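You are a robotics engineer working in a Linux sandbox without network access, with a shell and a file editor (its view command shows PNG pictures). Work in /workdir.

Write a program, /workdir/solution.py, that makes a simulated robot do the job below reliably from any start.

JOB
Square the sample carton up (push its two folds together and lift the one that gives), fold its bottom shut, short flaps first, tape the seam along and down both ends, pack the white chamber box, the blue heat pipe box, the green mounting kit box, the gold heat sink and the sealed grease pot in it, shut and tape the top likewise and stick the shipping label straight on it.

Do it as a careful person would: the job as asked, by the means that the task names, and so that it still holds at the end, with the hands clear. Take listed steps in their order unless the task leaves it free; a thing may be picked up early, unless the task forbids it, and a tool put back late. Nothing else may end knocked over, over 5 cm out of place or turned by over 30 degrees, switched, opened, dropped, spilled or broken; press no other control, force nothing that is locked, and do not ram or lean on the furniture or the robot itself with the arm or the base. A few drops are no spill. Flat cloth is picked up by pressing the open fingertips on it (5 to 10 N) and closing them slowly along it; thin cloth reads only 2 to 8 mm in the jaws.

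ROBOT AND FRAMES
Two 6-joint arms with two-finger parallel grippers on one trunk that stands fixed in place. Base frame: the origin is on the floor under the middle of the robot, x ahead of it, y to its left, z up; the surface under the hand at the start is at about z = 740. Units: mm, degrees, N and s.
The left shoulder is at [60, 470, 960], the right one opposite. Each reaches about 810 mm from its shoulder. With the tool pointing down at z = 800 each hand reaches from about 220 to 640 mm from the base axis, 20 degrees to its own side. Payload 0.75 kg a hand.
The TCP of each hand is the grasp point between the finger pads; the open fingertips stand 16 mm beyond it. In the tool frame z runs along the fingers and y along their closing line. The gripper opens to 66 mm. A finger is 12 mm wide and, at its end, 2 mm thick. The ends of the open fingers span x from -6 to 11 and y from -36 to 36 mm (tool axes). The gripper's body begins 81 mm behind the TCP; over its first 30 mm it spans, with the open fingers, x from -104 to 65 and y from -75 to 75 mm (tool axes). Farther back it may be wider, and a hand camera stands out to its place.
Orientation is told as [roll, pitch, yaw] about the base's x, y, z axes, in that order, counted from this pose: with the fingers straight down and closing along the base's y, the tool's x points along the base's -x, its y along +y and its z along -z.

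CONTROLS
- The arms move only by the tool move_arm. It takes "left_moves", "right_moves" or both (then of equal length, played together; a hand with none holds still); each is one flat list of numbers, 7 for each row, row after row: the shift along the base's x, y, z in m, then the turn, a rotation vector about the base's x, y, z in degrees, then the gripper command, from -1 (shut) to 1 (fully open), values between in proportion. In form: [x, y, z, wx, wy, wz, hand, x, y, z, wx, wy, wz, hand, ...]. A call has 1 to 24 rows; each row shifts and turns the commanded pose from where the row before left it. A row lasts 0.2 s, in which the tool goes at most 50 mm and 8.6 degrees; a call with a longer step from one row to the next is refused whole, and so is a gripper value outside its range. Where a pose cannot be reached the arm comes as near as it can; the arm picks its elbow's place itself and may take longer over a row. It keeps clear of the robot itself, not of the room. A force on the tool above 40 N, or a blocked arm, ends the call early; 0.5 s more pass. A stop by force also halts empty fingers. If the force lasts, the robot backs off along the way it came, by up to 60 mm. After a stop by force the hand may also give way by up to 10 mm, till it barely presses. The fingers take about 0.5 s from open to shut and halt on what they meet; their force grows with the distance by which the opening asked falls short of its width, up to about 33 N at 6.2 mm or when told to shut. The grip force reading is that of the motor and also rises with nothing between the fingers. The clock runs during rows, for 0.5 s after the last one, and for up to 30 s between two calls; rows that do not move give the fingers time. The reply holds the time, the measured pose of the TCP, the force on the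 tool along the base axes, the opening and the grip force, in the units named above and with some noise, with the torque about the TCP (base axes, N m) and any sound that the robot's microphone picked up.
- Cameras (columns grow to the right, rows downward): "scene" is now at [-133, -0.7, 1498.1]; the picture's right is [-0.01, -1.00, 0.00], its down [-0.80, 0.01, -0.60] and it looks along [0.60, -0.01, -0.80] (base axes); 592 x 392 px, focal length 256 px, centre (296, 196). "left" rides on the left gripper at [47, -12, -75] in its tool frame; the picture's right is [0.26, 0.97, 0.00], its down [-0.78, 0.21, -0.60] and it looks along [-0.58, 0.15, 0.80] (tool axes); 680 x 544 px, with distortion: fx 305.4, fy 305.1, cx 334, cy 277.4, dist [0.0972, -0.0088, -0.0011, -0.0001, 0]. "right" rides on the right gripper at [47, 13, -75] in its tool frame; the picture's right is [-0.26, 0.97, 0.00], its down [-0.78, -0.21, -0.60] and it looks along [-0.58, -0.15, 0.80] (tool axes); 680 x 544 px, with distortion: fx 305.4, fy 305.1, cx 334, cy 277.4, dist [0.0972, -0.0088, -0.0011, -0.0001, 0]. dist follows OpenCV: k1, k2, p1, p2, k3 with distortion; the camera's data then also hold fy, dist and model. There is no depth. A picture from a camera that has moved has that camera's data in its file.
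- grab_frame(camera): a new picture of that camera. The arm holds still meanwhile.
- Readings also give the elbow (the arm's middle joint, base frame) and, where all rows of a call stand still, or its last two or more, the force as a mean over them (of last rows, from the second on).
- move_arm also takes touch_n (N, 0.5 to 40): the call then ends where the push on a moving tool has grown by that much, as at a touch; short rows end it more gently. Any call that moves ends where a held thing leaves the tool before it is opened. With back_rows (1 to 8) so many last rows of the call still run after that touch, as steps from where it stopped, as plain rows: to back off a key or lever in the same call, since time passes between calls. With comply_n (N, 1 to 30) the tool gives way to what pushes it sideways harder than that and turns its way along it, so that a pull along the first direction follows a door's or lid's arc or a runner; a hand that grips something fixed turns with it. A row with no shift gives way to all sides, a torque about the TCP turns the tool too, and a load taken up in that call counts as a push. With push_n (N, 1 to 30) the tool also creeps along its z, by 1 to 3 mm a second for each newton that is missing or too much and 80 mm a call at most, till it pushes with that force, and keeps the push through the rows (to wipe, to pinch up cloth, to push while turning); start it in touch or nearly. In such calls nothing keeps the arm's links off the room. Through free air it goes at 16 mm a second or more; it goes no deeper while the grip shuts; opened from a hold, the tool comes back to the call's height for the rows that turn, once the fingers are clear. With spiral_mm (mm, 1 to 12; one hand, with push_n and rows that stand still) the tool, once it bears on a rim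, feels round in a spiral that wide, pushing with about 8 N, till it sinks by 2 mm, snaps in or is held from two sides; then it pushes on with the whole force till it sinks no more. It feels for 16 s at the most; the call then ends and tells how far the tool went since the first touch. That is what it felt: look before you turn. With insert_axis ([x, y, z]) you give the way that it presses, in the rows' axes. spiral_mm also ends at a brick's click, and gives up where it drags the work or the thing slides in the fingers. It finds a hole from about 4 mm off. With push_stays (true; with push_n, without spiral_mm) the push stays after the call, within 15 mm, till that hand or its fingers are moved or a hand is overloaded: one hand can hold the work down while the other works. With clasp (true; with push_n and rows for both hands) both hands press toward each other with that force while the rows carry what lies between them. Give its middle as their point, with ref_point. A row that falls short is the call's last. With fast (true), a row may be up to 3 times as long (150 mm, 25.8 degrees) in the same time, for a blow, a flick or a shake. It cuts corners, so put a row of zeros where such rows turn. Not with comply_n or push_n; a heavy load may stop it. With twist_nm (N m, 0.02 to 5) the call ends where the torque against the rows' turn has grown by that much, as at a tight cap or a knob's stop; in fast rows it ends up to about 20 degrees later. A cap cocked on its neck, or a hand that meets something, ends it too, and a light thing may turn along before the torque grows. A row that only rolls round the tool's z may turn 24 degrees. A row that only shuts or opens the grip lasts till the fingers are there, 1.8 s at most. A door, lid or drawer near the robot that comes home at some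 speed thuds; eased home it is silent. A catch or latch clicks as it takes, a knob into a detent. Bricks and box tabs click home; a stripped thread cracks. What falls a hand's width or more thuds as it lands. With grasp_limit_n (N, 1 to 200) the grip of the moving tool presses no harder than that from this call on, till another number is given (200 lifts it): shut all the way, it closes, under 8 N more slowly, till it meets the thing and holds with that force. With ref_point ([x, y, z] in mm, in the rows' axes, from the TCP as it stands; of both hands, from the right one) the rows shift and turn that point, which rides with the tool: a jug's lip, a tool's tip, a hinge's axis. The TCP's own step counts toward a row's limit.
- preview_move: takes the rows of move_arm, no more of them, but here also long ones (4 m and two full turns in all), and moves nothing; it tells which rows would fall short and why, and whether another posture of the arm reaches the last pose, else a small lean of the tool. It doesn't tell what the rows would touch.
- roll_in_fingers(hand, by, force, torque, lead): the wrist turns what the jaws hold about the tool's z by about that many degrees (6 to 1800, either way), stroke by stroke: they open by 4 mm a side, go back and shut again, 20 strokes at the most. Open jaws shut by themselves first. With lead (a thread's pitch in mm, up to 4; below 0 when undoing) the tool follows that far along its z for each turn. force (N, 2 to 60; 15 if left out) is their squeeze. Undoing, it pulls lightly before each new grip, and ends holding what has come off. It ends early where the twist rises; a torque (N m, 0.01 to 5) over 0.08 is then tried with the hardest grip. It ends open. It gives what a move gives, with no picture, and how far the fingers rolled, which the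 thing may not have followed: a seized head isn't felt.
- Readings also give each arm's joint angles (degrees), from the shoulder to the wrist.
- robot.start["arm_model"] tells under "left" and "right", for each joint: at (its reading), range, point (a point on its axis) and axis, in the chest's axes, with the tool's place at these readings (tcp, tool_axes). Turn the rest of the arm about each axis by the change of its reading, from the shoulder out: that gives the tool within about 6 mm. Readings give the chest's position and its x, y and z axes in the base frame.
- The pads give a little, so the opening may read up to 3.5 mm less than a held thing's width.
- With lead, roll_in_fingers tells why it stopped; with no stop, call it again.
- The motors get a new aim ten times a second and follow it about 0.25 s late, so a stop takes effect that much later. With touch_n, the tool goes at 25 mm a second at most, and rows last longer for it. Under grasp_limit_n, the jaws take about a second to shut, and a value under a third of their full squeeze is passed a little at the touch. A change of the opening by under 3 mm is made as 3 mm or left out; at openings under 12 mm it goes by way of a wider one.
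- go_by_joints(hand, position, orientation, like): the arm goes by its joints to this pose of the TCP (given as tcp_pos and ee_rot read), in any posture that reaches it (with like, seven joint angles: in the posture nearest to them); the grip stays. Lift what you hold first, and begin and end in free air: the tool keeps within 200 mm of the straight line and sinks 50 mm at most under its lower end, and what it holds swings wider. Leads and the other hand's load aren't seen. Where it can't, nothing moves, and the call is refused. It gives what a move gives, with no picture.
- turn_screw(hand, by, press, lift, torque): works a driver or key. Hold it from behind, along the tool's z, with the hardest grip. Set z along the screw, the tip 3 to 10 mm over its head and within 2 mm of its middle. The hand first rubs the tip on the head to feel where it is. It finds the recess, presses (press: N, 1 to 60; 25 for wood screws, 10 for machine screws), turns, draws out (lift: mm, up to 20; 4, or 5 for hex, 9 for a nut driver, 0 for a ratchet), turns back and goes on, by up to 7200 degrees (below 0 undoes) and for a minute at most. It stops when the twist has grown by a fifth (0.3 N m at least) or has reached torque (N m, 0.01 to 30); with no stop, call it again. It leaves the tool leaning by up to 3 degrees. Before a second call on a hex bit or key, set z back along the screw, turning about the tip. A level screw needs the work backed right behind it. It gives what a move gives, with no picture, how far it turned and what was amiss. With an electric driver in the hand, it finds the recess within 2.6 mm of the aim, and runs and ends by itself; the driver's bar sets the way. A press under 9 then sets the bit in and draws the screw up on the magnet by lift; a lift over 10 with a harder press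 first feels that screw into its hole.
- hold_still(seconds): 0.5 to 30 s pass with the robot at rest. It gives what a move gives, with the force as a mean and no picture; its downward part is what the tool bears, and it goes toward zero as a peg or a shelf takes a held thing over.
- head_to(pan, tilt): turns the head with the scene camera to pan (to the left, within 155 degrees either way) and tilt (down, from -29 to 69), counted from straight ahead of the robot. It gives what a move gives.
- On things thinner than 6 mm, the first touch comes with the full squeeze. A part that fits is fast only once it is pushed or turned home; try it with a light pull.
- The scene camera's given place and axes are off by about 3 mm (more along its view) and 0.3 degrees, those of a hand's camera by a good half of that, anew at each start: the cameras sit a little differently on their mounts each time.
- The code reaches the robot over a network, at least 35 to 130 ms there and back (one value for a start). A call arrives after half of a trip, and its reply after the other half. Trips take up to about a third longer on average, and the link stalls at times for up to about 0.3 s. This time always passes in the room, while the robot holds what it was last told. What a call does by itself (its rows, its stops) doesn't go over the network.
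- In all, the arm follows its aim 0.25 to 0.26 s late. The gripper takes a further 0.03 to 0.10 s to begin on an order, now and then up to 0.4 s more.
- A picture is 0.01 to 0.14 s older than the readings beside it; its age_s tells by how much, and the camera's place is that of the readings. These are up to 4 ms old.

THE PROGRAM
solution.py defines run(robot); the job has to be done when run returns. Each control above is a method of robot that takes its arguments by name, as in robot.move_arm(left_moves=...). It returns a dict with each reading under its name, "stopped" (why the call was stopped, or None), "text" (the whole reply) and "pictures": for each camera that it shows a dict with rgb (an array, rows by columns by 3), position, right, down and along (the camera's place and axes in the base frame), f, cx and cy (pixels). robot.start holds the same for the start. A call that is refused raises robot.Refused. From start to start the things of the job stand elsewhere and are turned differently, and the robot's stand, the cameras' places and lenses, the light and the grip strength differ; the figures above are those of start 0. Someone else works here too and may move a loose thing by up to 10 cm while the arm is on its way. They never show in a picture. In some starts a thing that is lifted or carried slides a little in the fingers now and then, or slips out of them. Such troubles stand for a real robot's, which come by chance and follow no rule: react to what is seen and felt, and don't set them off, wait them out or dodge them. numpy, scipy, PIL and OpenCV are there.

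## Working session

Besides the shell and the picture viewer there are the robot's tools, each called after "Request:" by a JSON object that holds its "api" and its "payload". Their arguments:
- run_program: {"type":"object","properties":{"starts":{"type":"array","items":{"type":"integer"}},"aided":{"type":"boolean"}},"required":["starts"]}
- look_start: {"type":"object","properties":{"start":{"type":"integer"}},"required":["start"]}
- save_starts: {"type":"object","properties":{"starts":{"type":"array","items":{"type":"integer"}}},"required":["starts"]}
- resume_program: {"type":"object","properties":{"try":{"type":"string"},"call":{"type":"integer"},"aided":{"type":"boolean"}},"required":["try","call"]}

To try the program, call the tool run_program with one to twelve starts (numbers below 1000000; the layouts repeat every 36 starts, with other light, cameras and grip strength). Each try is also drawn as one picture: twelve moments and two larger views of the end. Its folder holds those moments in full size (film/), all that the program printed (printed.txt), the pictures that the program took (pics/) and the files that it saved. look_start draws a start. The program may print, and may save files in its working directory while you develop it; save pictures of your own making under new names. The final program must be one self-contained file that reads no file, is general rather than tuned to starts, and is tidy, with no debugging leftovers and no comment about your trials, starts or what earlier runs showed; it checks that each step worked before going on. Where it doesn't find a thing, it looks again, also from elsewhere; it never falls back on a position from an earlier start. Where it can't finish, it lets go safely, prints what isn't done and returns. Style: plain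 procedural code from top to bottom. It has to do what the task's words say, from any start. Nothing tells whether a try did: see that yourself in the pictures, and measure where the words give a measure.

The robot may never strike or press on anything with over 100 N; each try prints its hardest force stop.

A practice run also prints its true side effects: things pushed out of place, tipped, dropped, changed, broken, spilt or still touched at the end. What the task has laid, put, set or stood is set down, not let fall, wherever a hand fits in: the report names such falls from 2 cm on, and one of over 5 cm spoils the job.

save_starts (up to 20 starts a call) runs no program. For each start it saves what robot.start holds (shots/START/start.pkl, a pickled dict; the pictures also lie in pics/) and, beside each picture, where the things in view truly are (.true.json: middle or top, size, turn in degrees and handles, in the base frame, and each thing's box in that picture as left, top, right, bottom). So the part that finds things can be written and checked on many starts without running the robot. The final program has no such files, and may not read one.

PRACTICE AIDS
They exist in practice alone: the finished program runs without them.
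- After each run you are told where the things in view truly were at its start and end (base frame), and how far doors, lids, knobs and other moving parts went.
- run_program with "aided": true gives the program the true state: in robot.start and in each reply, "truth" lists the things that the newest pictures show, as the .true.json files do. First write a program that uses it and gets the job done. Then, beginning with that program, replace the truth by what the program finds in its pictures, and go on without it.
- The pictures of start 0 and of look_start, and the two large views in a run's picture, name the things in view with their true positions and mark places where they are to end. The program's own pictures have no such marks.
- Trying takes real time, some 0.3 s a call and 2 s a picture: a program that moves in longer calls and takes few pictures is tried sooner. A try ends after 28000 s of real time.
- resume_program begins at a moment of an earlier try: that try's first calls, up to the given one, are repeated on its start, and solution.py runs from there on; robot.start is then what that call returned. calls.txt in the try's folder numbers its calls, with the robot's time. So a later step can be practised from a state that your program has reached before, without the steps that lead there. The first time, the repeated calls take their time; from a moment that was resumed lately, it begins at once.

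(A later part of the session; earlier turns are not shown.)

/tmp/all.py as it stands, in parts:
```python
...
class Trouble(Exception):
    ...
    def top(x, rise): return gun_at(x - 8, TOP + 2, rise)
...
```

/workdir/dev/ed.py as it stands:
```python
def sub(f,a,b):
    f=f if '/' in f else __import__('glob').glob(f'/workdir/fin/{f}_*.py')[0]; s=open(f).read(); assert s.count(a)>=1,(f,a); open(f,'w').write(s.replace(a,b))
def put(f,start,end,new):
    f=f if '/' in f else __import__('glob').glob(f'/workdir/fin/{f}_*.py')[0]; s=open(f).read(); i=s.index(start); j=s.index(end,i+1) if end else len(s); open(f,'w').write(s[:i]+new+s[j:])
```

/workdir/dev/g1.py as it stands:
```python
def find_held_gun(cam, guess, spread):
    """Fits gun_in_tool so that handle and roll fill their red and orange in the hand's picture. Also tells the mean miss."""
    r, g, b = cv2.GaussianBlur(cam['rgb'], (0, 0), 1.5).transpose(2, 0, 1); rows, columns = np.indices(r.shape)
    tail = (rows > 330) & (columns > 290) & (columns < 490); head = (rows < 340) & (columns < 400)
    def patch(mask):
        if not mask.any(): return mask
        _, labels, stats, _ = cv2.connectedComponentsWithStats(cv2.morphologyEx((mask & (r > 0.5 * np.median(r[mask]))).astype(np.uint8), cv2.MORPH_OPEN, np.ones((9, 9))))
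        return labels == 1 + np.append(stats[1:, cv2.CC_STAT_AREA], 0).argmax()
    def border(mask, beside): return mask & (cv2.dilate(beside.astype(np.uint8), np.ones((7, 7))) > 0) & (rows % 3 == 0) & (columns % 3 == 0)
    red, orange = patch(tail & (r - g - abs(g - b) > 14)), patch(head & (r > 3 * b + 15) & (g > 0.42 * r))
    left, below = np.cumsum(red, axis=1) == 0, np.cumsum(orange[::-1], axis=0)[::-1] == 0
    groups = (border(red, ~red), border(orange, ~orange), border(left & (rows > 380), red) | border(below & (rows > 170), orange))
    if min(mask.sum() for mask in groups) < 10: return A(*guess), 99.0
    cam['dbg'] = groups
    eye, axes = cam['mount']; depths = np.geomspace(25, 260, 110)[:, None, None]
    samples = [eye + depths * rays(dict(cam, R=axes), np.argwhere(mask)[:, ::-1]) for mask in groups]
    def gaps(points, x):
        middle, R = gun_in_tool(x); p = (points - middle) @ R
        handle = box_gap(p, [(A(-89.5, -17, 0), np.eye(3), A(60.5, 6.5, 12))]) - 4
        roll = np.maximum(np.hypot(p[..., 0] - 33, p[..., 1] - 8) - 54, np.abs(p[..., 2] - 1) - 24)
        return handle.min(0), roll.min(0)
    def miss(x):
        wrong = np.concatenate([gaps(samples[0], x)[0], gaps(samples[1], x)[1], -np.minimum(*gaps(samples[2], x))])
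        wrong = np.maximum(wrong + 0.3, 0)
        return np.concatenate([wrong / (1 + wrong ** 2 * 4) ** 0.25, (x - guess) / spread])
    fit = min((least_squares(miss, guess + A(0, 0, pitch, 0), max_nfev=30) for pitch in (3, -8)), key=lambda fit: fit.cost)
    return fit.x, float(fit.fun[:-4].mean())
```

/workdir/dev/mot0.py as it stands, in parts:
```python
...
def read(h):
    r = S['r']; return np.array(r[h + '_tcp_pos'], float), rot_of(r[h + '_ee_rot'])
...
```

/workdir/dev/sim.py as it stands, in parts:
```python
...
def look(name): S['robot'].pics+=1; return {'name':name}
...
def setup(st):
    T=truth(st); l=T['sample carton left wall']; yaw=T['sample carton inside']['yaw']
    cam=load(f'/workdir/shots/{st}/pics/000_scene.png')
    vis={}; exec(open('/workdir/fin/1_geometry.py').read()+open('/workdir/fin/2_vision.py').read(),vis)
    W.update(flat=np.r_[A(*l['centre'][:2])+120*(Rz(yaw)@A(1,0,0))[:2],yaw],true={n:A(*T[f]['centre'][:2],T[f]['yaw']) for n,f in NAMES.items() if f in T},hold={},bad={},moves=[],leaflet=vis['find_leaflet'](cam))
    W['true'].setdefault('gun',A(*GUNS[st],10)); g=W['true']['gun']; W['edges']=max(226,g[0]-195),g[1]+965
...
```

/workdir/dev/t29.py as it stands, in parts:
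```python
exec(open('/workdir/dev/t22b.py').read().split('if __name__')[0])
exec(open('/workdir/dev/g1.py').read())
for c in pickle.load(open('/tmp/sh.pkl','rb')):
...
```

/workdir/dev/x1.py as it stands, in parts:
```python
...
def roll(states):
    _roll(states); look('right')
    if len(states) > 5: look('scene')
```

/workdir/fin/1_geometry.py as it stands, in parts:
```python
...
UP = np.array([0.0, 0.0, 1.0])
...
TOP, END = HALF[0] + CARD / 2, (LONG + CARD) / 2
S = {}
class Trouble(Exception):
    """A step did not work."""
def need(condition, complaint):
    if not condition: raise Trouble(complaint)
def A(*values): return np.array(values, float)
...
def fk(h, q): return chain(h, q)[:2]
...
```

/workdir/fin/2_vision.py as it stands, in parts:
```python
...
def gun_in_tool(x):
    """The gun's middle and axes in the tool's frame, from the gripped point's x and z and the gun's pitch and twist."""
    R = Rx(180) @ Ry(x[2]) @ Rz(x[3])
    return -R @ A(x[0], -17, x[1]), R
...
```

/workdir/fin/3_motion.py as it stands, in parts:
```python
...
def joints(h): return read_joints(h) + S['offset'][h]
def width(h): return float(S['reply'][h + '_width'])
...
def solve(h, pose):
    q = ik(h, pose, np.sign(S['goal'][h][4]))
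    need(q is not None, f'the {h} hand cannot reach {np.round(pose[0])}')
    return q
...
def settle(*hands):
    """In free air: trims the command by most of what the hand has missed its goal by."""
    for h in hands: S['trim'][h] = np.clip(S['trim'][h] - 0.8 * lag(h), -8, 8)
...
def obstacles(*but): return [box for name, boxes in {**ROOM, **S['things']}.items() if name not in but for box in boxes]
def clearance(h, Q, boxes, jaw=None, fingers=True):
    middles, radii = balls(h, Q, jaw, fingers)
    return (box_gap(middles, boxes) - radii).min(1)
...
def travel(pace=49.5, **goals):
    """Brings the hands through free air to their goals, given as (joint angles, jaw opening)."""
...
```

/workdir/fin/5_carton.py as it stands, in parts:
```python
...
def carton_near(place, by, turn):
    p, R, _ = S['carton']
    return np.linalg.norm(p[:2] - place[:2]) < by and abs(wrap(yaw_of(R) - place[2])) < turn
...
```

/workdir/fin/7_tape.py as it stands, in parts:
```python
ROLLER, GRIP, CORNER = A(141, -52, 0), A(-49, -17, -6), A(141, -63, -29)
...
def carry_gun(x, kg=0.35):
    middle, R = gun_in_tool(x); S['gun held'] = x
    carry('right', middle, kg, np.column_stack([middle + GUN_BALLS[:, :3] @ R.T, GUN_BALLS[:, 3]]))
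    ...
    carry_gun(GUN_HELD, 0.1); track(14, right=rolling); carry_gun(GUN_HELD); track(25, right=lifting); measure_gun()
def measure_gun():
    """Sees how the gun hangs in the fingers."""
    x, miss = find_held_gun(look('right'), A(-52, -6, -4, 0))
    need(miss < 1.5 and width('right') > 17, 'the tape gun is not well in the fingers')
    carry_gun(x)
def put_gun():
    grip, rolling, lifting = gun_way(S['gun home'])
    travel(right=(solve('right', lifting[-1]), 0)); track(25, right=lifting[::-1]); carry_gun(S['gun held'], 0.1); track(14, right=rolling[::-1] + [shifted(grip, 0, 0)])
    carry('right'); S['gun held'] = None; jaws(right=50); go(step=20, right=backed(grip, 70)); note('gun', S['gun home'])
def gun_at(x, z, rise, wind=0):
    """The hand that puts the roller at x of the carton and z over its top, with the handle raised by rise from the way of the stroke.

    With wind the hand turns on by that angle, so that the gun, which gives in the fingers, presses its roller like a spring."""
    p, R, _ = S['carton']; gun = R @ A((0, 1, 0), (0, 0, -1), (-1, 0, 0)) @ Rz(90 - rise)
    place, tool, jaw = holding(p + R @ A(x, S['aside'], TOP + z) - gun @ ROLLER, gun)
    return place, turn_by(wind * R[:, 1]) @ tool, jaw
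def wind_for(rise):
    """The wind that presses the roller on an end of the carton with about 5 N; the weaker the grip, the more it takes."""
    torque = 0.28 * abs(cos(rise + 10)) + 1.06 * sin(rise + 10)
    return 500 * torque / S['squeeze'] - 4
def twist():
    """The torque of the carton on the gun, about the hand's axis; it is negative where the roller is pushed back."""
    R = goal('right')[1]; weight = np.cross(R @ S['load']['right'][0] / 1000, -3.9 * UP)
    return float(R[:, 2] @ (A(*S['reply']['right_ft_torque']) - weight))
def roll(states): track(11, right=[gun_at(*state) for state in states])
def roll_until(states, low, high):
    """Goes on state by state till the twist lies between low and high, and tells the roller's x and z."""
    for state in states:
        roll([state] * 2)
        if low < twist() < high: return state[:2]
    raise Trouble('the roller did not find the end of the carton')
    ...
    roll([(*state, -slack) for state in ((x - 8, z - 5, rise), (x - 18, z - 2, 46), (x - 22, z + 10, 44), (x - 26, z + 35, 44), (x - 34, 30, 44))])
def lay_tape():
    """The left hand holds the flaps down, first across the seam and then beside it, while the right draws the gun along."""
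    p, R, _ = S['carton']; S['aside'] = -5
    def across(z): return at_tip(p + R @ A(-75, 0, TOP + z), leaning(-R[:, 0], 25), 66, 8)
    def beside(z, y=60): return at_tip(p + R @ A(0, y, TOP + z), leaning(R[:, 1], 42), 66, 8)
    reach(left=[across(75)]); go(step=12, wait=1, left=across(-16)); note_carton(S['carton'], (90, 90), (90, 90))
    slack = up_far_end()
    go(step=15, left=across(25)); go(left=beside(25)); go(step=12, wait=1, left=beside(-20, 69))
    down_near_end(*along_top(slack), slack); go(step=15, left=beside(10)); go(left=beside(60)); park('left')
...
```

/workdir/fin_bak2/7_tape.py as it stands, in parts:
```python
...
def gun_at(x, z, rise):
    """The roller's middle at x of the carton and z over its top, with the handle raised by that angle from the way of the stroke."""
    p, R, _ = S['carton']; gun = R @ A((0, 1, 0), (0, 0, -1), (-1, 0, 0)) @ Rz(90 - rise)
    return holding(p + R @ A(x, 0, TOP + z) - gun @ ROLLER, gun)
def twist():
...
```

```bash
cd /workdir; python3 - <<'E'
exec(open('dev/ed.py').read())
g=open('dev/g1.py').read().replace("    cam['dbg'] = groups\n","")
s=open('fin/2_vision.py').read(); i=s.index('def find_held_gun'); open('fin/2_vision.py','w').write(s[:i]+g)
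put('7','def measure_gun','def put_gun','''def measure_gun():
    """Sees how the gun hangs in the fingers."""
    x, miss = find_held_gun(look('right'), A(-52, -6, -4, 0), A(8, 4, 10, 0.2))
    need(miss < 0.3 and x[1] < -1.5 and width('right') > 17, 'the tape gun is not well in the fingers')
    carry_gun(x)
def roller_at(q, held):
    """Where the roller is at these joint angles: along the seam, beside it and over the carton's top."""
    p, R = fk('right', q); middle, axes = gun_in_tool(held)
    return (p + R @ (middle + axes @ ROLLER) - S['carton'][0]) @ S['carton'][1] - TOP * UP
def sight_roller(cock=0):
    """The gun swings and cocks in the fingers as it works. Notes how it hangs by now, and tells where its roller is."""
    guess = S['gun held'] + A(0, 0, 0, cock); x, miss = find_held_gun(look('right'), guess, A(2, 0.5, 6, 10))
    if miss < 0.3: carry_gun(A(*x[:3], 0))
    return roller_at(joints('right'), x if miss < 0.3 else guess)
''')
sub('7',"A(x, S['aside'], TOP + z)","A(x, 0, TOP + z)")
put('7','def roll_until','def lay_tape','''def roll_until(states, found):
    """Goes on state by state till found says so, and tells the roller's x and z."""
    for state in states:
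        roll([state] * 2)
        if found(): return state[:2]
    raise Trouble('the roller did not find the end of the carton')
def springs_free(): return twist() > -0.25
def up_far_end():
    """Presses the roller on the far end, rolls the tape up till it springs over the edge, and sets it on the top."""
    def room(rise): return clearance('right', [solve('right', gun_at(END + 36, z, rise)) for z in (-66, -10)], obstacles('carton', 'table')).min()
    rise = next((rise for rise in (128, 124, 120, 116, 112) if room(rise) > 8), 108); wind = wind_for(rise); slack = wind_for(128) - 8
    travel(right=(solve('right', gun_at(END + 40, -20, rise - 6)), 0)); sight_roller()
    roll([(END + 36, z, rise) for z in (-30, -67, -62, -62, -62)]); settle('right')
    x, low = roll_until([(END + 22 - by, -64 + 0.55 * by, rise) for by in range(0, 56, 4)], lambda: twist() < -0.3)
    roll([(x, low - 0.3 * wind, rise, wind / 2)]); most = wind + 4
    for z in np.interp(range(7), (1, 6), (low - 0.6 * wind, -10)):
        roll([(x, z, rise, wind)] * 2)
        if twist() > -0.66: wind = min(wind + 2, most)
    _, z = roll_until([(x, z, rise, wind) for z in range(-5, 68, 4)], springs_free); sight_roller(wind)
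    for z in (z + 6, z + 15, z + 24):
        landing = [(x - 6, z + 6, rise - 4), (x - 13, z + 12, 110), (x - 13, z / 2 + 6, 105), (x - 14, 0, 102), (x - 18, -5, 98), (85, -6, 92), (85, -6, 92)]
        roll([(*state, by) for state, by in zip(landing, [wind] + [slack] * 6)])
        if twist() > -0.45: return slack
        roll([(x - 14, 0, 104)])
    raise Trouble('the roller did not get onto the top')
def along_top(slack):
    """Rolls the tape along the seam and off its end. The lower the handle, the more the gun gives, so the deeper it is led."""
    def state(x):
        rise = np.interp(x, (-END, -70, 85), (38, 54, 92))
        return x, np.interp(rise, (38, 45, 60, 80), (-16, -15, -13, -7)), rise, 0.6 * slack
    for first, last in ((75, -20), (-30, -END)):
        sight_roller(slack * (first < 0)); roll([state(x) for x in np.linspace(first, last, 10)])
    return roll_until([state(-END - x) for x in range(5, 70, 4)], springs_free)
def down_near_end(x, z, slack):
    """Brings the roller back against the near end, rolls down it, and tips the gun till its blade cuts."""
    def lowest(x, z):
        """The least rise that the robot's platform allows; the lower the handle, the less the gun is pried in the fingers."""
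        return next(rise for rise in range(15, 60) if gun_at(x, z, rise)[0][2] > 924)
    def pressed(z, rise): return x, z, rise, 3 - wind_for(rise)
    def meets(): return twist() > 0.33 or (roller_at(S['goal']['right'], S['gun held']) - roller_at(joints('right'), S['gun held']))[0] > 5.5
    roll([(x, z, 28), (x, z + 2, lowest(x, z + 2))]); sight_roller(-3)
    x, z = roll_until([(x + by, z + 2 + 0.6 * by, lowest(x + by, z + 2 + 0.6 * by)) for by in range(6, 60, 4)], meets)
    z -= 0.3 * wind_for(25); roll([pressed(z, lowest(x, z))] * 2); deepest = z - 52
    for _ in range(5):
        down = np.clip(sight_roller(-wind_for(25))[2] + 50, 0, min(16, z - deepest))
        roll([pressed(z, lowest(x, z)) for z in z - down * A(0, 0.5, 1, 1)]); z -= down
        if down < 6: break
    for rise in range(lowest(x, z) + 6, 76, 6):
        z -= 1.2; roll([pressed(z, rise)] * 2)
        if S['sounds'][-1:] == ['snap']: break
    roll([(*state, -slack) for state in ((x - 8, z - 5, rise), (x - 18, z - 2, 46), (x - 22, z + 10, 44), (x - 26, z + 35, 44), (x - 34, 30, 44))])
''')
sub('7',"p, R, _ = S['carton']; S['aside'] = -5","p, R, _ = S['carton']")
E
cat fin/5_carton.py
```

```text
def between(keys, step=30):
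    """States of the carton, in small steps through the given ones."""
    states = keys[:1]
    for a, b in zip(keys, keys[1:]):
        turn = turn_of(b[1] @ a[1].T); n = int(max(np.linalg.norm(b[0] - a[0]) / step, (np.linalg.norm(turn) + abs(b[2] - a[2])) / 6.5)) + 1
        states += [(a[0] + (b[0] - a[0]) * t, turn_by(turn * t) @ a[1], a[2] + (b[2] - a[2]) * t) for t in np.arange(1, n + 1) / n]
    return states
def carton_near(place, by, turn):
    p, R, _ = S['carton']
    return np.linalg.norm(p[:2] - place[:2]) < by and abs(wrap(yaw_of(R) - place[2])) < turn
def rim_of(carton):
    """Points round the flat carton's edge."""
    spots = [(x, 0, z) for x in range(-205, 206, 41) for z in (-137, 137)] + [(x, 0, z) for x in (-205, 205) for z in (-90, -45, 0, 45, 90)]
    return carton[0] + A(*spots) @ carton[1].T
def drag_way():
    """States of the flat carton on the way to where it is opened that keeps it clearest of the gun and the feeder."""
    start = A(*S['carton'][0][:2], yaw_of(S['carton'][1])); end = S['flat at']; fixed = S['things']['gun'] + S['things']['label'] + S['things']['leaflet']
    ways = [between([lying(*start), lying(*start + (end - start) * A(shift, shift, turn)), lying(*end)], 20) for shift, turn in ((0.5, 0.5), (0.9, 0.3), (0.3, 0.9))]
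    return max(ways, key=lambda way: min(25, box_gap(np.array([rim_of(state) for state in way[1:]]), fixed).min()))
def place_flat():
    """Drags the flat carton under two fingertips to where both hands can open it."""
    see_carton(lying)
    if S['carton'][2] > 8 or carton_near(S['flat at'], 14, 4): return
    way = drag_way()
    def hand(h, state, z, bearing=False): return pressing(h, (state[0] + state[1] @ A(135 * SIDE[h], 0, 0)) * A(1, 1, 0) + (TABLE + 12 + z) * UP, bearing)
    reach(**{h: [hand(h, way[0], 55)] + [hand(h, state, 0, True) for state in way] for h in HANDS})
    go(step=20, wait=1, **{h: hand(h, way[0], 20) for h in HANDS}); settle(*HANDS); top = touch(**{h: hand(h, way[0], 0) for h in HANDS})
    track(20, **{h: [hand(h, state, top[h], True) for state in way + way[-1:]] + [hand(h, way[-1], z) for z in (5, 20, 60)] for h in HANDS})
    see_carton(lying, near=S['flat at'])
    need(carton_near(S['flat at'], 25, 7), 'the flat carton did not come along')
def square_up():
    """The left hand backs one fold while the right pushes the other, lifts it, and bends the walls past square."""
    place_flat(); p, R, start = S['carton']
    if start > 75: return
    e = R[:, 0]; a = np.cross(UP, e); c = p * A(1, 1, 0) + TABLE * UP - 20 * a + 85 * (1 - cos(start)) * e; floor = np.zeros(3)
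    def backing(out, z, tilt=18): return at_tip(c - (205 + out) * e + z * UP, leaning(-e, tilt), 50, -3)
    def fork(tip, tilt=25, gap=40):
        axes = frame(-e * sin(tilt) - UP * cos(tilt), x=-a)
        return at_tip(tip + floor, axes, gap, y=np.sign(axes[:, 1] @ e) * gap / 2)
    def beside(out, z): return fork(c + (205 + out) * e + z * UP)
    def arc(t, up=0, wider=0):
        fold = c + (35 - np.interp(t, (30, 70), (0, 5)) + WIDE * cos(t)) * e + (4 + WIDE * sin(t)) * UP
        press = 3 * (e * sin(t) - UP * cos(t)) - 12 * (e * cos(max(t, 62)) + UP * sin(max(t, 62)))
        squeeze = np.interp(t, (9, 25, 50, 70), (22, 13, 2, 0)) * unit(c - 205 * e - fold)
        tip = fold + press * np.interp(t, (10, 35), (0, 1)) + squeeze + up * UP
        return fork(tip, np.interp(t, (20, 60, 100, 160), (25, 40, 40, np.interp(p[1], (0, 45), (10, 30)))), np.interp(t, (60, 84), (40, 16)) + wider)
    def backed_at(t): return backing(np.interp(t, (30, 50, 88), (-5, -3, 2)), np.interp(t, (30, 88), (4, 13)), np.interp(t, (24, 88), (18, 44)))
    def span():
        (left, L), (right, M) = (fk(h, joints(h)) for h in HANDS)
        return np.linalg.norm(right + M @ A(0, 20 * np.sign(M[:, 1] @ e), 16) - left - 16 * L[:, 2])
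    def crack_open():
        reach(right=[beside(14, 70), arc(88), arc(138)], left=[backing(12, 70)]); go(step=20, wait=1, right=beside(14, 22), left=backing(12, 18)); settle(*HANDS)
        floor[2] = 2 + touch(right=beside(14, 2))['right']
        go(step=7, wait=1, right=beside(12, 9), left=backing(12, 2)); S['trim']['right'][2] -= 0.6 * lag('right')[2]
        for _ in range(4):
            go(step=6, right=beside(-19, 9), left=backing(-5, 3)); miss = lag('right')[2] + 2.5
            if abs(miss) < 2: break
            go(step=7, wait=1, right=beside(12, 9), left=backing(2, 3)); S['trim']['right'][2] -= 0.8 * miss
        flat = span(); track(right=[arc(t) for t in (3.5, 5, 7, 9, 12)]); track(right=[arc(t) for t in (15, 19, 24)])
        track(right=[arc(t) for t in (30, 36)], left=[backed_at(t) for t in (30, 36)])
        if span() < flat - 7: return 36
        track(20, right=[arc(t) for t in (30, 24, 18, 12, 7)] + [beside(-10, 9), beside(14, 10)]); go(left=backing(12, 4))
        raise Trouble('the flat carton did not give')
    if start < 8: start = crack_open()
    else:
        ways = {'right': [shifted(arc(start), v) for v in (45 * e + 45 * UP, 35 * e + 10 * UP, 0)], 'left': [shifted(backed_at(start), v) for v in (60 * UP - 25 * e, 8 * UP - 20 * e, 0)]}
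        reach(**ways); track(15, **ways)
    angles = [t for t in (30, 36, 42, 48, 54, 60, 66, 72, 78, 84, 88) if t > start]
    track(right=[arc(t) for t in angles], left=[backed_at(t) for t in angles])
    track(left=[shifted(goal('left'), up * UP - out * e) for out, up in ((8, 3), (18, 14), (35, 40), (60, 80), (85, 120), (110, 160), (140, 190))])
    track(right=[arc(t) for t in [*np.linspace(88, 139, 10)[1:]] + [139] * 15])
    track(right=[arc(t, 2) for t in np.linspace(139, 104, 7)[1:]] + [arc(t, up, 14) for t, up in ((98, 6), (93, 11), (88, 20), (85, 40), (85, 75))])
    middle = c - 85 * e + 20 * a; note_carton(lying(middle[0], middle[1], yaw_of(R), 90)); see_carton(lying)
    need(75 < S['carton'][2] < 108, 'the carton did not stay open')
def clasp(ways, lifted):
    """Both hands close on the carton (first three poses), carry it to just over the table, land it, and draw off (last three)."""
    reach(**ways); go(wait=1, **{h: way[1] for h, way in ways.items()}); settle(*HANDS)
    go(step=7, wait=1, **{h: way[2] for h, way in ways.items()}); S['aloft'] = True
    track(**{h: way[3:-3] + way[-4:-3] for h, way in ways.items()}); down = land(27, *HANDS); S['aloft'] = False; note_carton(lifted)
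    track(**{h: dense([shifted(pose, (3 - down) * UP) for pose in way[-3:]]) for h, way in ways.items()})
def stand_up():
    """Clasps the tube by its short walls and stands it bottom upward."""
    if S['carton'][1][2, 2] < 0.5:
        see_carton(lying); p, R, _ = S['carton']; end = standing(*S['fold at'])
        halfway = A(*(p + end[0])[:2] / 2, TABLE + 182), Rz((yaw_of(R) + S['fold at'][2]) / 2) @ Rx(45), 90
        way = between([(p, R, 90), (p + 40 * UP, R, 90), halfway] + [standing(*S['fold at'], up=up) for up in (26, 16, 10)])
        def hand(h, carton, off, up=0):
            normal, w = A(SIDE[h], 0, 0), A(0, -0.9, 0.436); axes = carton[1] @ frame(w * sin(6) - normal * cos(6), x=w + 0.5 * normal)
            return at_tip(carton[0] + carton[1] @ (normal * (LONG / 2 + CARD + off) + A(0, 35, 0)) + up * UP, axes, 66, -3)
        clasp({h: [hand(h, way[0], 40, 70), hand(h, way[0], 22)] + [hand(h, state, -9.5) for state in way] + [hand(h, way[-1], *off) for off in ((6, 0), (25, 0), (45, 60))] for h in HANDS}, end)
    see_carton(standing)
def hinge_of(carton, wall):
    """The middle of the hinge of a wall's upper flap, and its axes: along the hinge, inward, and out of the tube."""
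    p, R, angle = carton; middle, axes, half = carton_boards(angle)[3 * wall]
    return p + R @ (middle + half[2] * UP), R @ axes
def on_flap(wall, fold, radius, off=0):
    """A point off the outer face of a wall's upper flap when that is folded in so far."""
    hinge, axes = hinge_of(S['carton'], wall); inward, out = axes[:, 1], axes[:, 2]
    return hinge + radius * (out * cos(fold) + inward * sin(fold)) + (CARD / 2 + off) * (out * sin(fold) - inward * cos(fold))
def long_wall(h): return 1 - int(SIDE[h])
def short_wall(h): return 2 - int(SIDE[h])
def fold_short():
    """Bends both short flaps far down, so that they spring back to level."""
    def hand(h, fold, off=0):
        tip = on_flap(short_wall(h), fold, np.interp(fold, (0, 90, 120, 160), (58, 47, 47, 55)), off)
        return at_tip(tip, leaning(SIDE[h] * S['carton'][1][:, 0], np.interp(fold, (0, 80, 125, 160), (52, 40, 36, 8))), 0, np.interp(fold, (35, 60), (-3, 8)))
    ways = {h: [shifted(hand(h, 0, 25), 50 * UP), hand(h, 0, 25), hand(h, 0, 8)] + [hand(h, fold) for fold in np.linspace(8, 153, 15)] for h in HANDS}
    reach(**ways); track(**{h: dense(way) for h, way in ways.items()}); rest(4)
    missed = max(np.linalg.norm(lag(h)) for h in HANDS)
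    track(**{h: [hand(h, fold) for fold in np.linspace(153, 75, 7)[1:]] + [backed(hand(h, 75), by) for by in (30, 70)] for h in HANDS})
    see_carton(standing, 0, 88)
    need(missed < 20, 'the short flaps did not go down')
def steer():
    """Takes the standing carton by its long flaps and turns it so that its seam suits the hand that tapes."""
    see_carton(standing, 0, 88); p, R, angle = S['carton']
    if carton_near(S['tape at'], 15, 5): return
    way = between([S['carton'], (p + 10 * UP, R, angle), standing(*S['tape at'], up=10), standing(*S['tape at'], up=-1)]); ways = {}
    def pinch(h, carton):
        hinge, axes = hinge_of(carton, long_wall(h))
        return hinge + axes @ A(25, 0, FLAP - 11), frame(-axes @ A(sin(42), 0, cos(42)), x=axes[:, 0]), None
    for h in HANDS:
        held = [pinch(h, state) for state in way]
        ways[h] = [shifted(backed(held[0], 15), 42 * UP, 56)] + held + [shifted(held[-1], 48 * UP, 56)]
    reach(**ways); go(step=15, wait=1, **{h: poses[1] for h, poses in ways.items()}); jaws(left=0, right=0)
    track(**{h: poses[2:-1] + poses[-2:-1] for h, poses in ways.items()}); note_carton(way[-1], (0, 0), (88, 88))
    jaws(left=56, right=56); go(step=20, **{h: poses[-1] for h, poses in ways.items()})
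    see_carton(standing, 0, 88)
    need(carton_near(S['tape at'], 25, 8), 'the carton did not turn with the hands')
def long_hand(h, fold, off=0, along=0):
    """The hand that pushes its long flap inward."""
    _, R, _ = S['carton']; tip = on_flap(long_wall(h), fold, np.interp(fold, (0, 90), (58, 50)), off) + along * R[:, 0]
    return at_tip(tip, leaning(-SIDE[h] * R[:, 1], np.interp(fold, (0, 90), (48, 42)) - 8 * SIDE[h]), 0, np.interp(fold, (35, 60), (-3, 8)))
def release_long(posture, along):
    """Holds the long flaps down till their creases have set, lets them rise, and checks that they stay over the short ones."""
    rest(4)
    track(**{h: [long_hand(h, fold, 0, along[h]) for fold in (80, 65, 50, 40)] + [backed(long_hand(h, 40, 0, along[h]), by) for by in (25, 50)] for h in HANDS})
    note_carton(S['carton'], (52, 52), (88, 88))
    need(see_carton(posture, 52, 88).min() > 35, 'the long flaps did not fold')
def fold_long():
    ways = {h: [shifted(long_hand(h, 0, 25), 50 * UP), long_hand(h, 0, 25), long_hand(h, 0, 8)] + [long_hand(h, fold) for fold in np.linspace(8, 97, 10)] for h in HANDS}
    reach(**ways); track(**{h: dense(way) for h, way in ways.items()})
    release_long(standing, {'left': 0, 'right': 0})
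def turn_over():
    """Clasps the long walls, turns the carton end over end and stands it on its taped bottom."""
    if S['carton'][0][2] > TABLE + FLAP:
        see_carton(standing, 90, 90); p, R, _ = S['carton']; end = upright(*S['pack at']); low = end[0][2]
        def hand(h, share, z, off=-8.5):
            normal, w = A(0, -SIDE[h], 0), Ry(210) @ UP; lean = np.interp(share, (0, 1), (-12, 20))
            C = Rz(yaw_of(R) + wrap(S['pack at'][2] - yaw_of(R)) * share) @ Ry(-180 * share); middle = A(*(p + (end[0] - p) * share)[:2], z)
            return at_tip(middle + C @ (normal * (WIDE / 2 + CARD / 2 + off) - 18 * UP), C @ frame(-normal * cos(lean) - w * sin(lean), x=-w), 66, np.interp(share, (0.2, 0.55), (-3, 8)))
        rising = [(0, p[2] + z) for z in (0, 25, 50)] + [(share, TABLE + 200) for share in np.linspace(0.02, 0.9, 21)]
        sinking = [(0.94, low + 125), (0.97, low + 95)] + [(1, low + z) for z in (65, 40, 26, 18)] + [(1, low + 18, 6), (1, low + 23, 25), (1, low + 145, 45)]
        clasp({h: [shifted(hand(h, 0, p[2], 40), 90 * UP), hand(h, 0, p[2], 22)] + [hand(h, *state) for state in rising + sinking] for h in HANDS}, end)
    see_carton(upright)
def fold_out():
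    """Bends the long top flaps outward, which makes room for the hands."""
    def hand(h, fold, radius, off=0): return at_tip(on_flap(long_wall(h), fold, radius, -CARD - off), leaning(-SIDE[h] * S['carton'][1][:, 1], 30), 0, 8)
    bent = [(fold, np.interp(fold, (-85, 0), (52, 62)), np.interp(fold, (-35, 0), (0, 14))) for fold in np.linspace(0, -86, 10)]
    ways = {h: [shifted(hand(h, 0, 64, 30), 55 * UP), hand(h, 0, 64, 30)] + [hand(h, *state) for state in bent] for h in HANDS}
    reach(**ways); track(25, **{h: dense(way) for h, way in ways.items()}); rest(4)
    track(**{h: [hand(h, fold, 55) for fold in (-70, -55, -40)] + [shifted(hand(h, -30, 60), z * UP) for z in (15, 50)] for h in HANDS})
    note_carton(S['carton'], (-46, -46))
    need(see_carton(upright, -46).max() < -25, 'the long flaps did not stay out')
def shut_top():
    """Folds the short flaps, holds both with the left hand's open fingers, and folds the long ones over them."""
    see_carton(upright, -44); p, R, _ = S['carton']; e, a = R[:, 0], R[:, 1]; along = {'left': -25, 'right': 65}
    def short(h, fold, off=0):
        lean = UP - SIDE[h] * 0.42 * a + SIDE[h] * e * np.interp(fold, (0, 70), (0.3, 0.3 if h == 'right' else 0))
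        tip = on_flap(short_wall(h), fold, np.interp(fold, (0, 90), (60, 52 if h == 'right' else 62)), off + np.interp(fold, (0, 70), (3, 0)))
        return at_tip(tip - SIDE[h] * 38 * a, frame(-lean, x=-SIDE[h] * a), 0)
    def wedge(x, z, jaw=66): return at_tip(p + R @ A(x, 38, HALF[1] + z), short('left', 90)[1], jaw)
    ways = {h: [shifted(short(h, 0, 22), 55 * UP), short(h, 0, 22)] + [short(h, fold) for fold in np.linspace(0, 105 + 5 * SIDE[h], 12)] for h in HANDS}
    reach(**ways); track(25, **{h: dense(way) for h, way in ways.items()})
    track(12, left=[wedge(-42, -9, 30)] + [wedge(x, z) for x, z in ((-24, -9), (-10, -12), (0, -15), (0, -22), (0, -22))])
    track(25, right=[shifted(short('right', 90), R @ A(*by)) for by in ((0, 0, 0), (15, -15, 30), (20, -60, 85))])
    for h in ('right', 'left'):
        way = [backed(long_hand(h, -62, 10, along[h]), 70), long_hand(h, -62, 10, along[h])] + [long_hand(h, fold, 0, along[h]) for fold in np.linspace(-52, 94, 14)]
        track(30, **{h: dense([shifted(goal(h), 0, 0), shifted(way[0], 35 * UP), way[0]])}); settle(h); track(30, **{h: dense(way)})
        if h == 'right': track(20, left=[wedge(0, 10), wedge(0, 50, 0), shifted(wedge(0, 90, 0), 40 * a)])
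    release_long(upright, along)
```

```bash
cd /workdir; cat fin/6_goods.py; sed -n '/== pack/,$p' runs/036_start27/log.txt | cut -c1-150; sed -n '/== clear_table/,$p' runs/036_start8/log.txt | cut -c1-150
```

```text
SLOTS = {'white': (-38, -26, 0, 90), 'gold': (38, -40, 0, 90), 'green': (38, 40, 0, -90), 'pot': (-38, 55, 0, -90), 'blue': (0, -12, 30, 0)}
FLOOR = TABLE + 2 * CARD
def turned(box, by): return box[0], box[1] @ Rz(by), box[2]
def hold_on(box, lean, jaw):
    """The hand that grips a box across its width and leans along its length."""
    middle, R, half = box
    return at_tip(middle + (half[2] - 17 + 0.1 * abs(lean)) * UP - 6 * sin(lean) * R[:, 0], R @ Ry(lean) @ DOWN, jaw)
def pick_way(box, lean, jaw=66):
    grip = hold_on(box, lean, jaw)
    return [shifted(backed(grip, 25), 55 * UP), shifted(backed(grip, 8), 18 * UP), grip]
def put_way(box, lean, carton=None):
    """The poses that set a held box down there, on the table or in the carton."""
    grip = hold_on(box, lean, 0); above = [60 * UP]
    if carton:
        e = carton[1][:, 0]; inward = -0.5 * e * (e @ (box[0] - carton[0])); over = FLOOR + 2 * HALF[0] + FLAP + 15 - box[0][2] + box[2][2]
        above = [inward + over * UP, inward + 52 * UP, 40 * UP]
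    return [shifted(grip, by) for by in above + [15 * UP, 0]]
def ease_of(h, poses, boxes):
    """How freely the hand follows the poses, or None if it cannot."""
    Q = [ik(h, pose, margin=4) for pose in poses]
    knuckles = np.array([p + corners(A(20, jaw / 2 + 24, 0), (0, 0, -30)) @ R.T for p, R, jaw in poses])
    if any(q is None for q in Q) or box_gap(knuckles, ROOM['robot']).min() < 9: return None
    Q = np.array(Q); room = min(Q[:, 2].min() - 24, Q[:, 4].min() - 12)
    if room < 0 or np.abs(np.diff(Q, axis=0)).max() > 50: return None
    return min(room, 15) + 2 * min(clearance(h, Q, boxes, 66, False).min(), 12)
def finger_spots(box): return box[0] + np.outer((-1, 1), box[1][:, 1]) * min(36, box[2][1] + 14)
def neighbours(name): return [box for thing in SIZES if thing != name and thing in S['places'] for box in S['things'][thing]] + ROOM['robot']
def best_move(name, box, targets, boxes, carton=None, hands=HANDS):
    """The freest way to bring a thing to one of the targets (cost, box): score, hand, grip's turn, lean, target."""
    skews = (0,) if carton or name == 'white' else (0, -10, 10)
    grips = [(turn, 0) for turn in range(0, 360, 20)] if name == 'pot' else [(turn + skew, abs(skew)) for turn in (0, 180) for skew in skews]
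    grips = [(turn, cost + 3 * max(0, 12 - box_gap(finger_spots(turned(box, turn)), neighbours(name)).min())) for turn, cost in grips]
    least = min(cost for _, cost in grips); best = (-99,)
    targets = [(cost + spin * (0 if carton is None else max(0, abs(SLOTS[name][1]) - 28) * 0.8), turned(target, 180 * spin)) for cost, target in targets for spin in (0, 1)]
    for h in hands:
        for lean in range(-55, 56, 5):
            picks = [(ease_of(h, pick_way(turned(box, turn), lean), boxes), turn, cost) for turn, cost in grips]
            here, turn = max([(ease - cost + least, turn) for ease, turn, cost in picks if ease is not None], default=(-99, 0))
            for cost, target in targets if here > -60 else ():
                there = ease_of(h, put_way(target, lean, carton), boxes)
                if there is None: continue
                score = min(here, there) + 0.2 * (here + there) - 0.15 * abs(lean) - cost
                if score > best[0]: best = score, h, turn, lean, target
    return best
def move_into(name, box, carton, hands=HANDS):
    """The best move that packs a thing from there."""
    x, y, z, turn = SLOTS[name]; half = SIZES[name] / 2
    slot = carton[0] * A(1, 1, 0) + carton[1] @ A(x, y, FLOOR + z + half[2]), carton[1] @ Rz(turn), half
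    return best_move(name, box, [(0, slot)], obstacles('carton', *SIZES) + shape(carton, (-72, -72), (-12, -12)), carton, hands)
def footprint(box):
    middle, R, half = box
    return middle + A(*[(x, y, 0) for x in np.linspace(-1, 1, 7) for y in (-1, 0, 1)]) * half @ R.T
def free_spots(name, region, keep_out):
    """Boxes for a thing within the region that lie well on the table, outside keep_out, with room for fingers all round."""
    others = neighbours(name); fingers = np.vstack([finger_spots(box) for box in others]); spots = []
    for x, y, _ in level_grid(0, region, 25).reshape(-1, 3):
        for yaw in range(0, 180, 180 if name == 'pot' else 30):
            spot = solid(name, x, y, yaw); foot = footprint(spot)
            if foot[:, 0].min() < S['near edge'] + 15 or foot[:, 1].max() > S['left edge'] - 15 or box_gap(foot, keep_out).min() < 8: continue
            room = min(box_gap(foot, others).min() - 8, box_gap(finger_spots(spot), others).min() - 4, box_gap(fingers, [spot]).min() - 4)
            if room > 8: spots.append((spot, room))
    return spots
def pick_ease(h, box, boxes, leans=range(-55, 56, 5)): return max(ease_of(h, pick_way(turned(box, turn), lean), boxes) or 0 for turn in (0, 180) for lean in leans)
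def drawing_way(name):
    """The hand and its poses that slide a thing, under a fingertip, towards where the nearer arm works best."""
    middle, R, half = box = S['things'][name][0]; h = min(HANDS, key=lambda h: np.linalg.norm(middle - shoulder(h)))
    inward = unit(A(340, -400 * SIDE[h], middle[2]) - middle); others = obstacles('table', name); now = box_gap(footprint(box), others).min()
    shifts = sorted((far * Rz(turn) @ inward for far in (40, 60, 80, 100) for turn in range(-70, 71, 10)), key=lambda by: -by @ inward)
    shifts = [by for by in shifts if box_gap(footprint(box) + np.outer((0.3, 0.65, 1), by)[:, None], others).min() > min(15, now - 1)]
    for along, spin, by in product((0, 0.7, -0.7), (0, 50, -50, 95, -95, 140, -140), shifts[:1] + shifts[2::4]):
        spot = middle + along * (half[0] - half[1]) * R[:, 0] + half[2] * UP
        poses = [pressing(h, spot + share * by + z * UP, z == 0, spin) for share, z in ((0, 60), (0, 12), (0, 0), (1, 0), (1, 12), (1, 60))]
        if (ease_of(h, poses, others) or 0) > 16: return h, poses
    raise Trouble(f'no hand can move the {name} thing')
def draw_nearer(name):
    h, poses = drawing_way(name)
    park(other(h)); reach(**{h: poses}); track(15, **{h: dense(poses)}); forget(name)
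def move_aside(name, keep_out):
    """The best move to where a thing can wait and be packed from; failing that, to where the left hand can take it over."""
    box = S['things'][name][0]; boxes = obstacles(*SIZES); solids = grown(obstacles('table', *SIZES), 14); move = (-99,)
    for h, region, corner in (('left', (260, 660, 170, 620), A(340, 470, TABLE)), ('right', (290, 640, -380, -100), A(500, -220, TABLE))):
        if move[0] > 15 or best_move(name, box, [(0, box)], boxes, hands=[h])[0] < -20: continue
        spots = [(0.01 * np.linalg.norm(spot[0] - box[0]) + 0.04 * np.linalg.norm(spot[0] - corner) - 0.15 * min(room, 25), spot) for spot, room in free_spots(name, region, solids + keep_out)]
        spots.sort(key=lambda pair: pair[0]); waiting = []
        for cost, spot in spots[:60:3] + spots[60::9]:
            if len(waiting) < 10 and move_into(name, spot, upright(*S['pack at']), [h])[0] > 12: waiting.append((cost - spots[0][0], spot))
        move = max(move, best_move(name, box, waiting, boxes, hands=[h]), key=lambda move: move[0])
    if move[0] < 0:
        spots = [spot for spot, _ in free_spots(name, (290, 560, -300, 260), solids) if np.linalg.norm(spot[0] - box[0]) > 40 and pick_ease('left', spot, boxes, (-25, 0, 25)) > 28]
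        spots = sorted(spots, key=lambda spot: np.linalg.norm(spot[0] - shoulder('right')))[:40:2]
        move = max(move, best_move(name, box, [(8, spot) for spot in spots], boxes), key=lambda move: move[0])
    return move
def set_aside(name, keep_out):
    move = move_aside(name, keep_out)
    if move[0] < -10: return draw_nearer(name)
    move_good(name, *move[1:]); note(name, (*move[4][0][:2], yaw_of(move[4][1])))
def set_down(h, way, jaw):
    """Lowers the held thing along the way till it stands, lets go and comes back up."""
    track(30, **{h: dense(way[:-1]) + way[-2:-1]}); settle(h); track(10, **{h: [shifted(way[-1], 7 * UP)] * 2}); land(15, h)
    carry(h); S['way back'] = None; jaws(**{h: jaw}); track(30, **{h: dense([shifted(pose, 0, jaw) for pose in [goal(h), *way[-2::-1]]])})
def move_good(name, h, turn, lean, target, carton=None):
    """Picks a thing up, after a last look from just above it, and sets it down at the target."""
    size = SIZES[name]; planned = turned(S['things'][name][0], turn); skew = 0 if name == 'pot' else wrap(turn, 180); jaw = min(66, size[1] + 22 + abs(skew))
    park(other(h)); travel(**{h: (ik(h, pick_way(planned, lean)[0]), 66)}); close_look(h, name)
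    box = S['things'][name][0]; change = 0 if name == 'pot' else wrap(yaw_of(box[1]) + turn - yaw_of(planned[1]), 180)
    need(np.linalg.norm(box[0] - planned[0]) < 25 and abs(change) < 20, f'the {name} thing has been moved')
    box = box[0], planned[1] @ Rz(change), box[2]; _, close, grip = pick_way(box, lean, jaw); forget(name)
    settle(h); track(25, **{h: [close] * 2}); settle(h); need(send({h: [(solve(h, grip), jaw)] * 2}, 7) is None, 'the fingers met something'); jaws(**{h: 0})
    need(abs(width(h) - size[1] + 0.5) < 4, f'the grip missed the {name} thing')
    middle, along = grip[1].T @ (box[0] - grip[0]), grip[1].T @ box[1][:, 0]; ends = np.linspace(-1, 1, int(size[0] / size[1]) + 2) * (size[0] - 0.6 * size[1]) / 2
    carry(h, middle, 0.1, A(*[(*middle + x * along, size[1] / 2) for x in ends])); S['way back'] = h, put_way(box, lean)
    amiss = target[1][:, 0] * (box[1][:, 0] @ lag(h)); way = [shifted(pose, amiss) for pose in put_way(target, lean, carton)]
    track(25, **{h: [shifted(grip, z * UP, 0) for z in (30, 65)]}); travel(**{h: (ik(h, way[0]), 0)})
    need(width(h) > size[1] - 6, f'the {name} thing slipped out')
    need(carton or not strayed(look('scene')), 'something on the table has been moved')
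    set_down(h, way, min(66, size[1] + 12))
def strayed(scene):
    """Forgets the goods whose places the picture shows to be empty, and tells whether there were any. Each is doubted only once."""
    gone = []
    for name in [name for name in SIZES if name in S['places'] and name not in S['doubted']]:
        box = S['things'][name][0]; top = footprint(box) + box[2][2] * UP; pixels = project(scene, top); hide = screens(name)
        if pixels.min() < 8 or np.any(pixels > A(*scene['rgb'].shape[1::-1]) - 8): continue
        if first_hit(grown(hide + scene['blind'], 8), scene['p'], top - scene['p']).min() < 1: continue
        if locate([scene], name, hide, S['places'][name], 12)[1] < {'white': 0.45, 'pot': 0.42, 'gold': 0.15}.get(name, 0.33): gone.append(name)
    for name in gone: forget(name); S['doubted'].add(name)
    return bool(gone)
def know(names):
    """Seeks those of the things whose places are not known."""
    if all(name in S['places'] for name in names): return
    scene = overview(); strayed(scene); seek([name for name in names if name not in S['places']], [scene])
def work_space():
    """Boxes round all that the carton and the hands sweep over the table before the packing."""
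    x, y, _ = S['flat at']
    return [block((100, -330, 0), (x + 170, 195, 999)), block((x - 160, y, 0), (x + 160, y + 235, 999)), block((x - 75, y, 0), (x + 30, y + 345, 999))]
def clear_table():
    """Sets aside every good that is in the carton's way, and those that will be awkward to reach once it stands."""
    for _ in range(12):
        know(SIZES); keep_out = work_space() + [(p, Rz(yaw_of(R)), A(212, 144, 99)) for p, R, _ in drag_way()[1:]]
        names = [name for name in SIZES if box_gap(footprint(S['things'][name][0]), keep_out).min() < 0]
        names = names or [name for name in SIZES if move_into(name, S['things'][name][0], upright(*S['pack at']))[0] < 0 and move_aside(name, keep_out)[0] > 0]
        if names: set_aside(max(names, key=lambda name: S['places'][name][1]), keep_out)
        elif not strayed(overview()): return
    raise Trouble('the table could not be cleared')
def pack():
    """Lays four goods side by side in the carton and the long blue box across them."""
    for name in SLOTS:
        for _ in range(4):
            if name in S['packed']: break
            know([thing for thing in SLOTS if thing not in S['packed']]); move = move_into(name, S['things'][name][0], S['carton'])
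            if move[0] < -5: set_aside(name, []); continue
            move_good(name, *move[1:], S['carton']); S['packed'].append(name)
        need(name in S['packed'], f'the {name} thing could not be brought to the carton')
232 == pack 470 cpu 41
234 see white 1 [260 397 90] 0.63 err [-19 -1 -1]
234 TROUBLE the white thing has been moved @ move_good<pack
240 see white 1 [235 407 91] 0.45 err [-44 9 0]
240 TROUBLE the white thing has been moved @ move_good<pack
244 GAVE UP
57 == clear_table 86 cpu 19
60 see white 1 [331 367 151] 0.98 err [2 -1 0]
60 JUMPED white chamber box [329 368 754] [315 436 754] move_good<set_aside<clear_table
61 JUMPED white chamber box [315 436 754] [309 465 754] move_good<set_aside<clear_table
63 TROUBLE the grip missed the white thing @ move_good<set_aside<clear_table
68 see gold 1 [348 253 82] 0.62 err [1 -1 0]
68 see pot 1 [422 259 173] 0.93 err [1 0 0]
71 seek white 2 [310 464 139] 1.69 err [1 -1 0]
73 see gold 1 [349 252 82] 0.9 err [2 -2 0]
79 see white 1 [309 465 139] 0.97 err [0 0 0]
79 see pot 1 [422 259 173] 0.93 err [1 0 0]
84 land 9 [1.08] [12]
86 put gold left 0 [410 395 755] err [-4 3 0] 1 0
88 see blue 1 [576 140 68] 0.59 err [2 -8 0]
92 STOP stopped in row 5 (left hand): the held thing left the tool; the commanded p move_good<set_aside<clear_table
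92 TROUBLE stopped in row 5 (left hand): the held thing left the tool; the commanded pose is now the measured one @ play<track<move_good<set_aside<cle
97 GAVE UP
```

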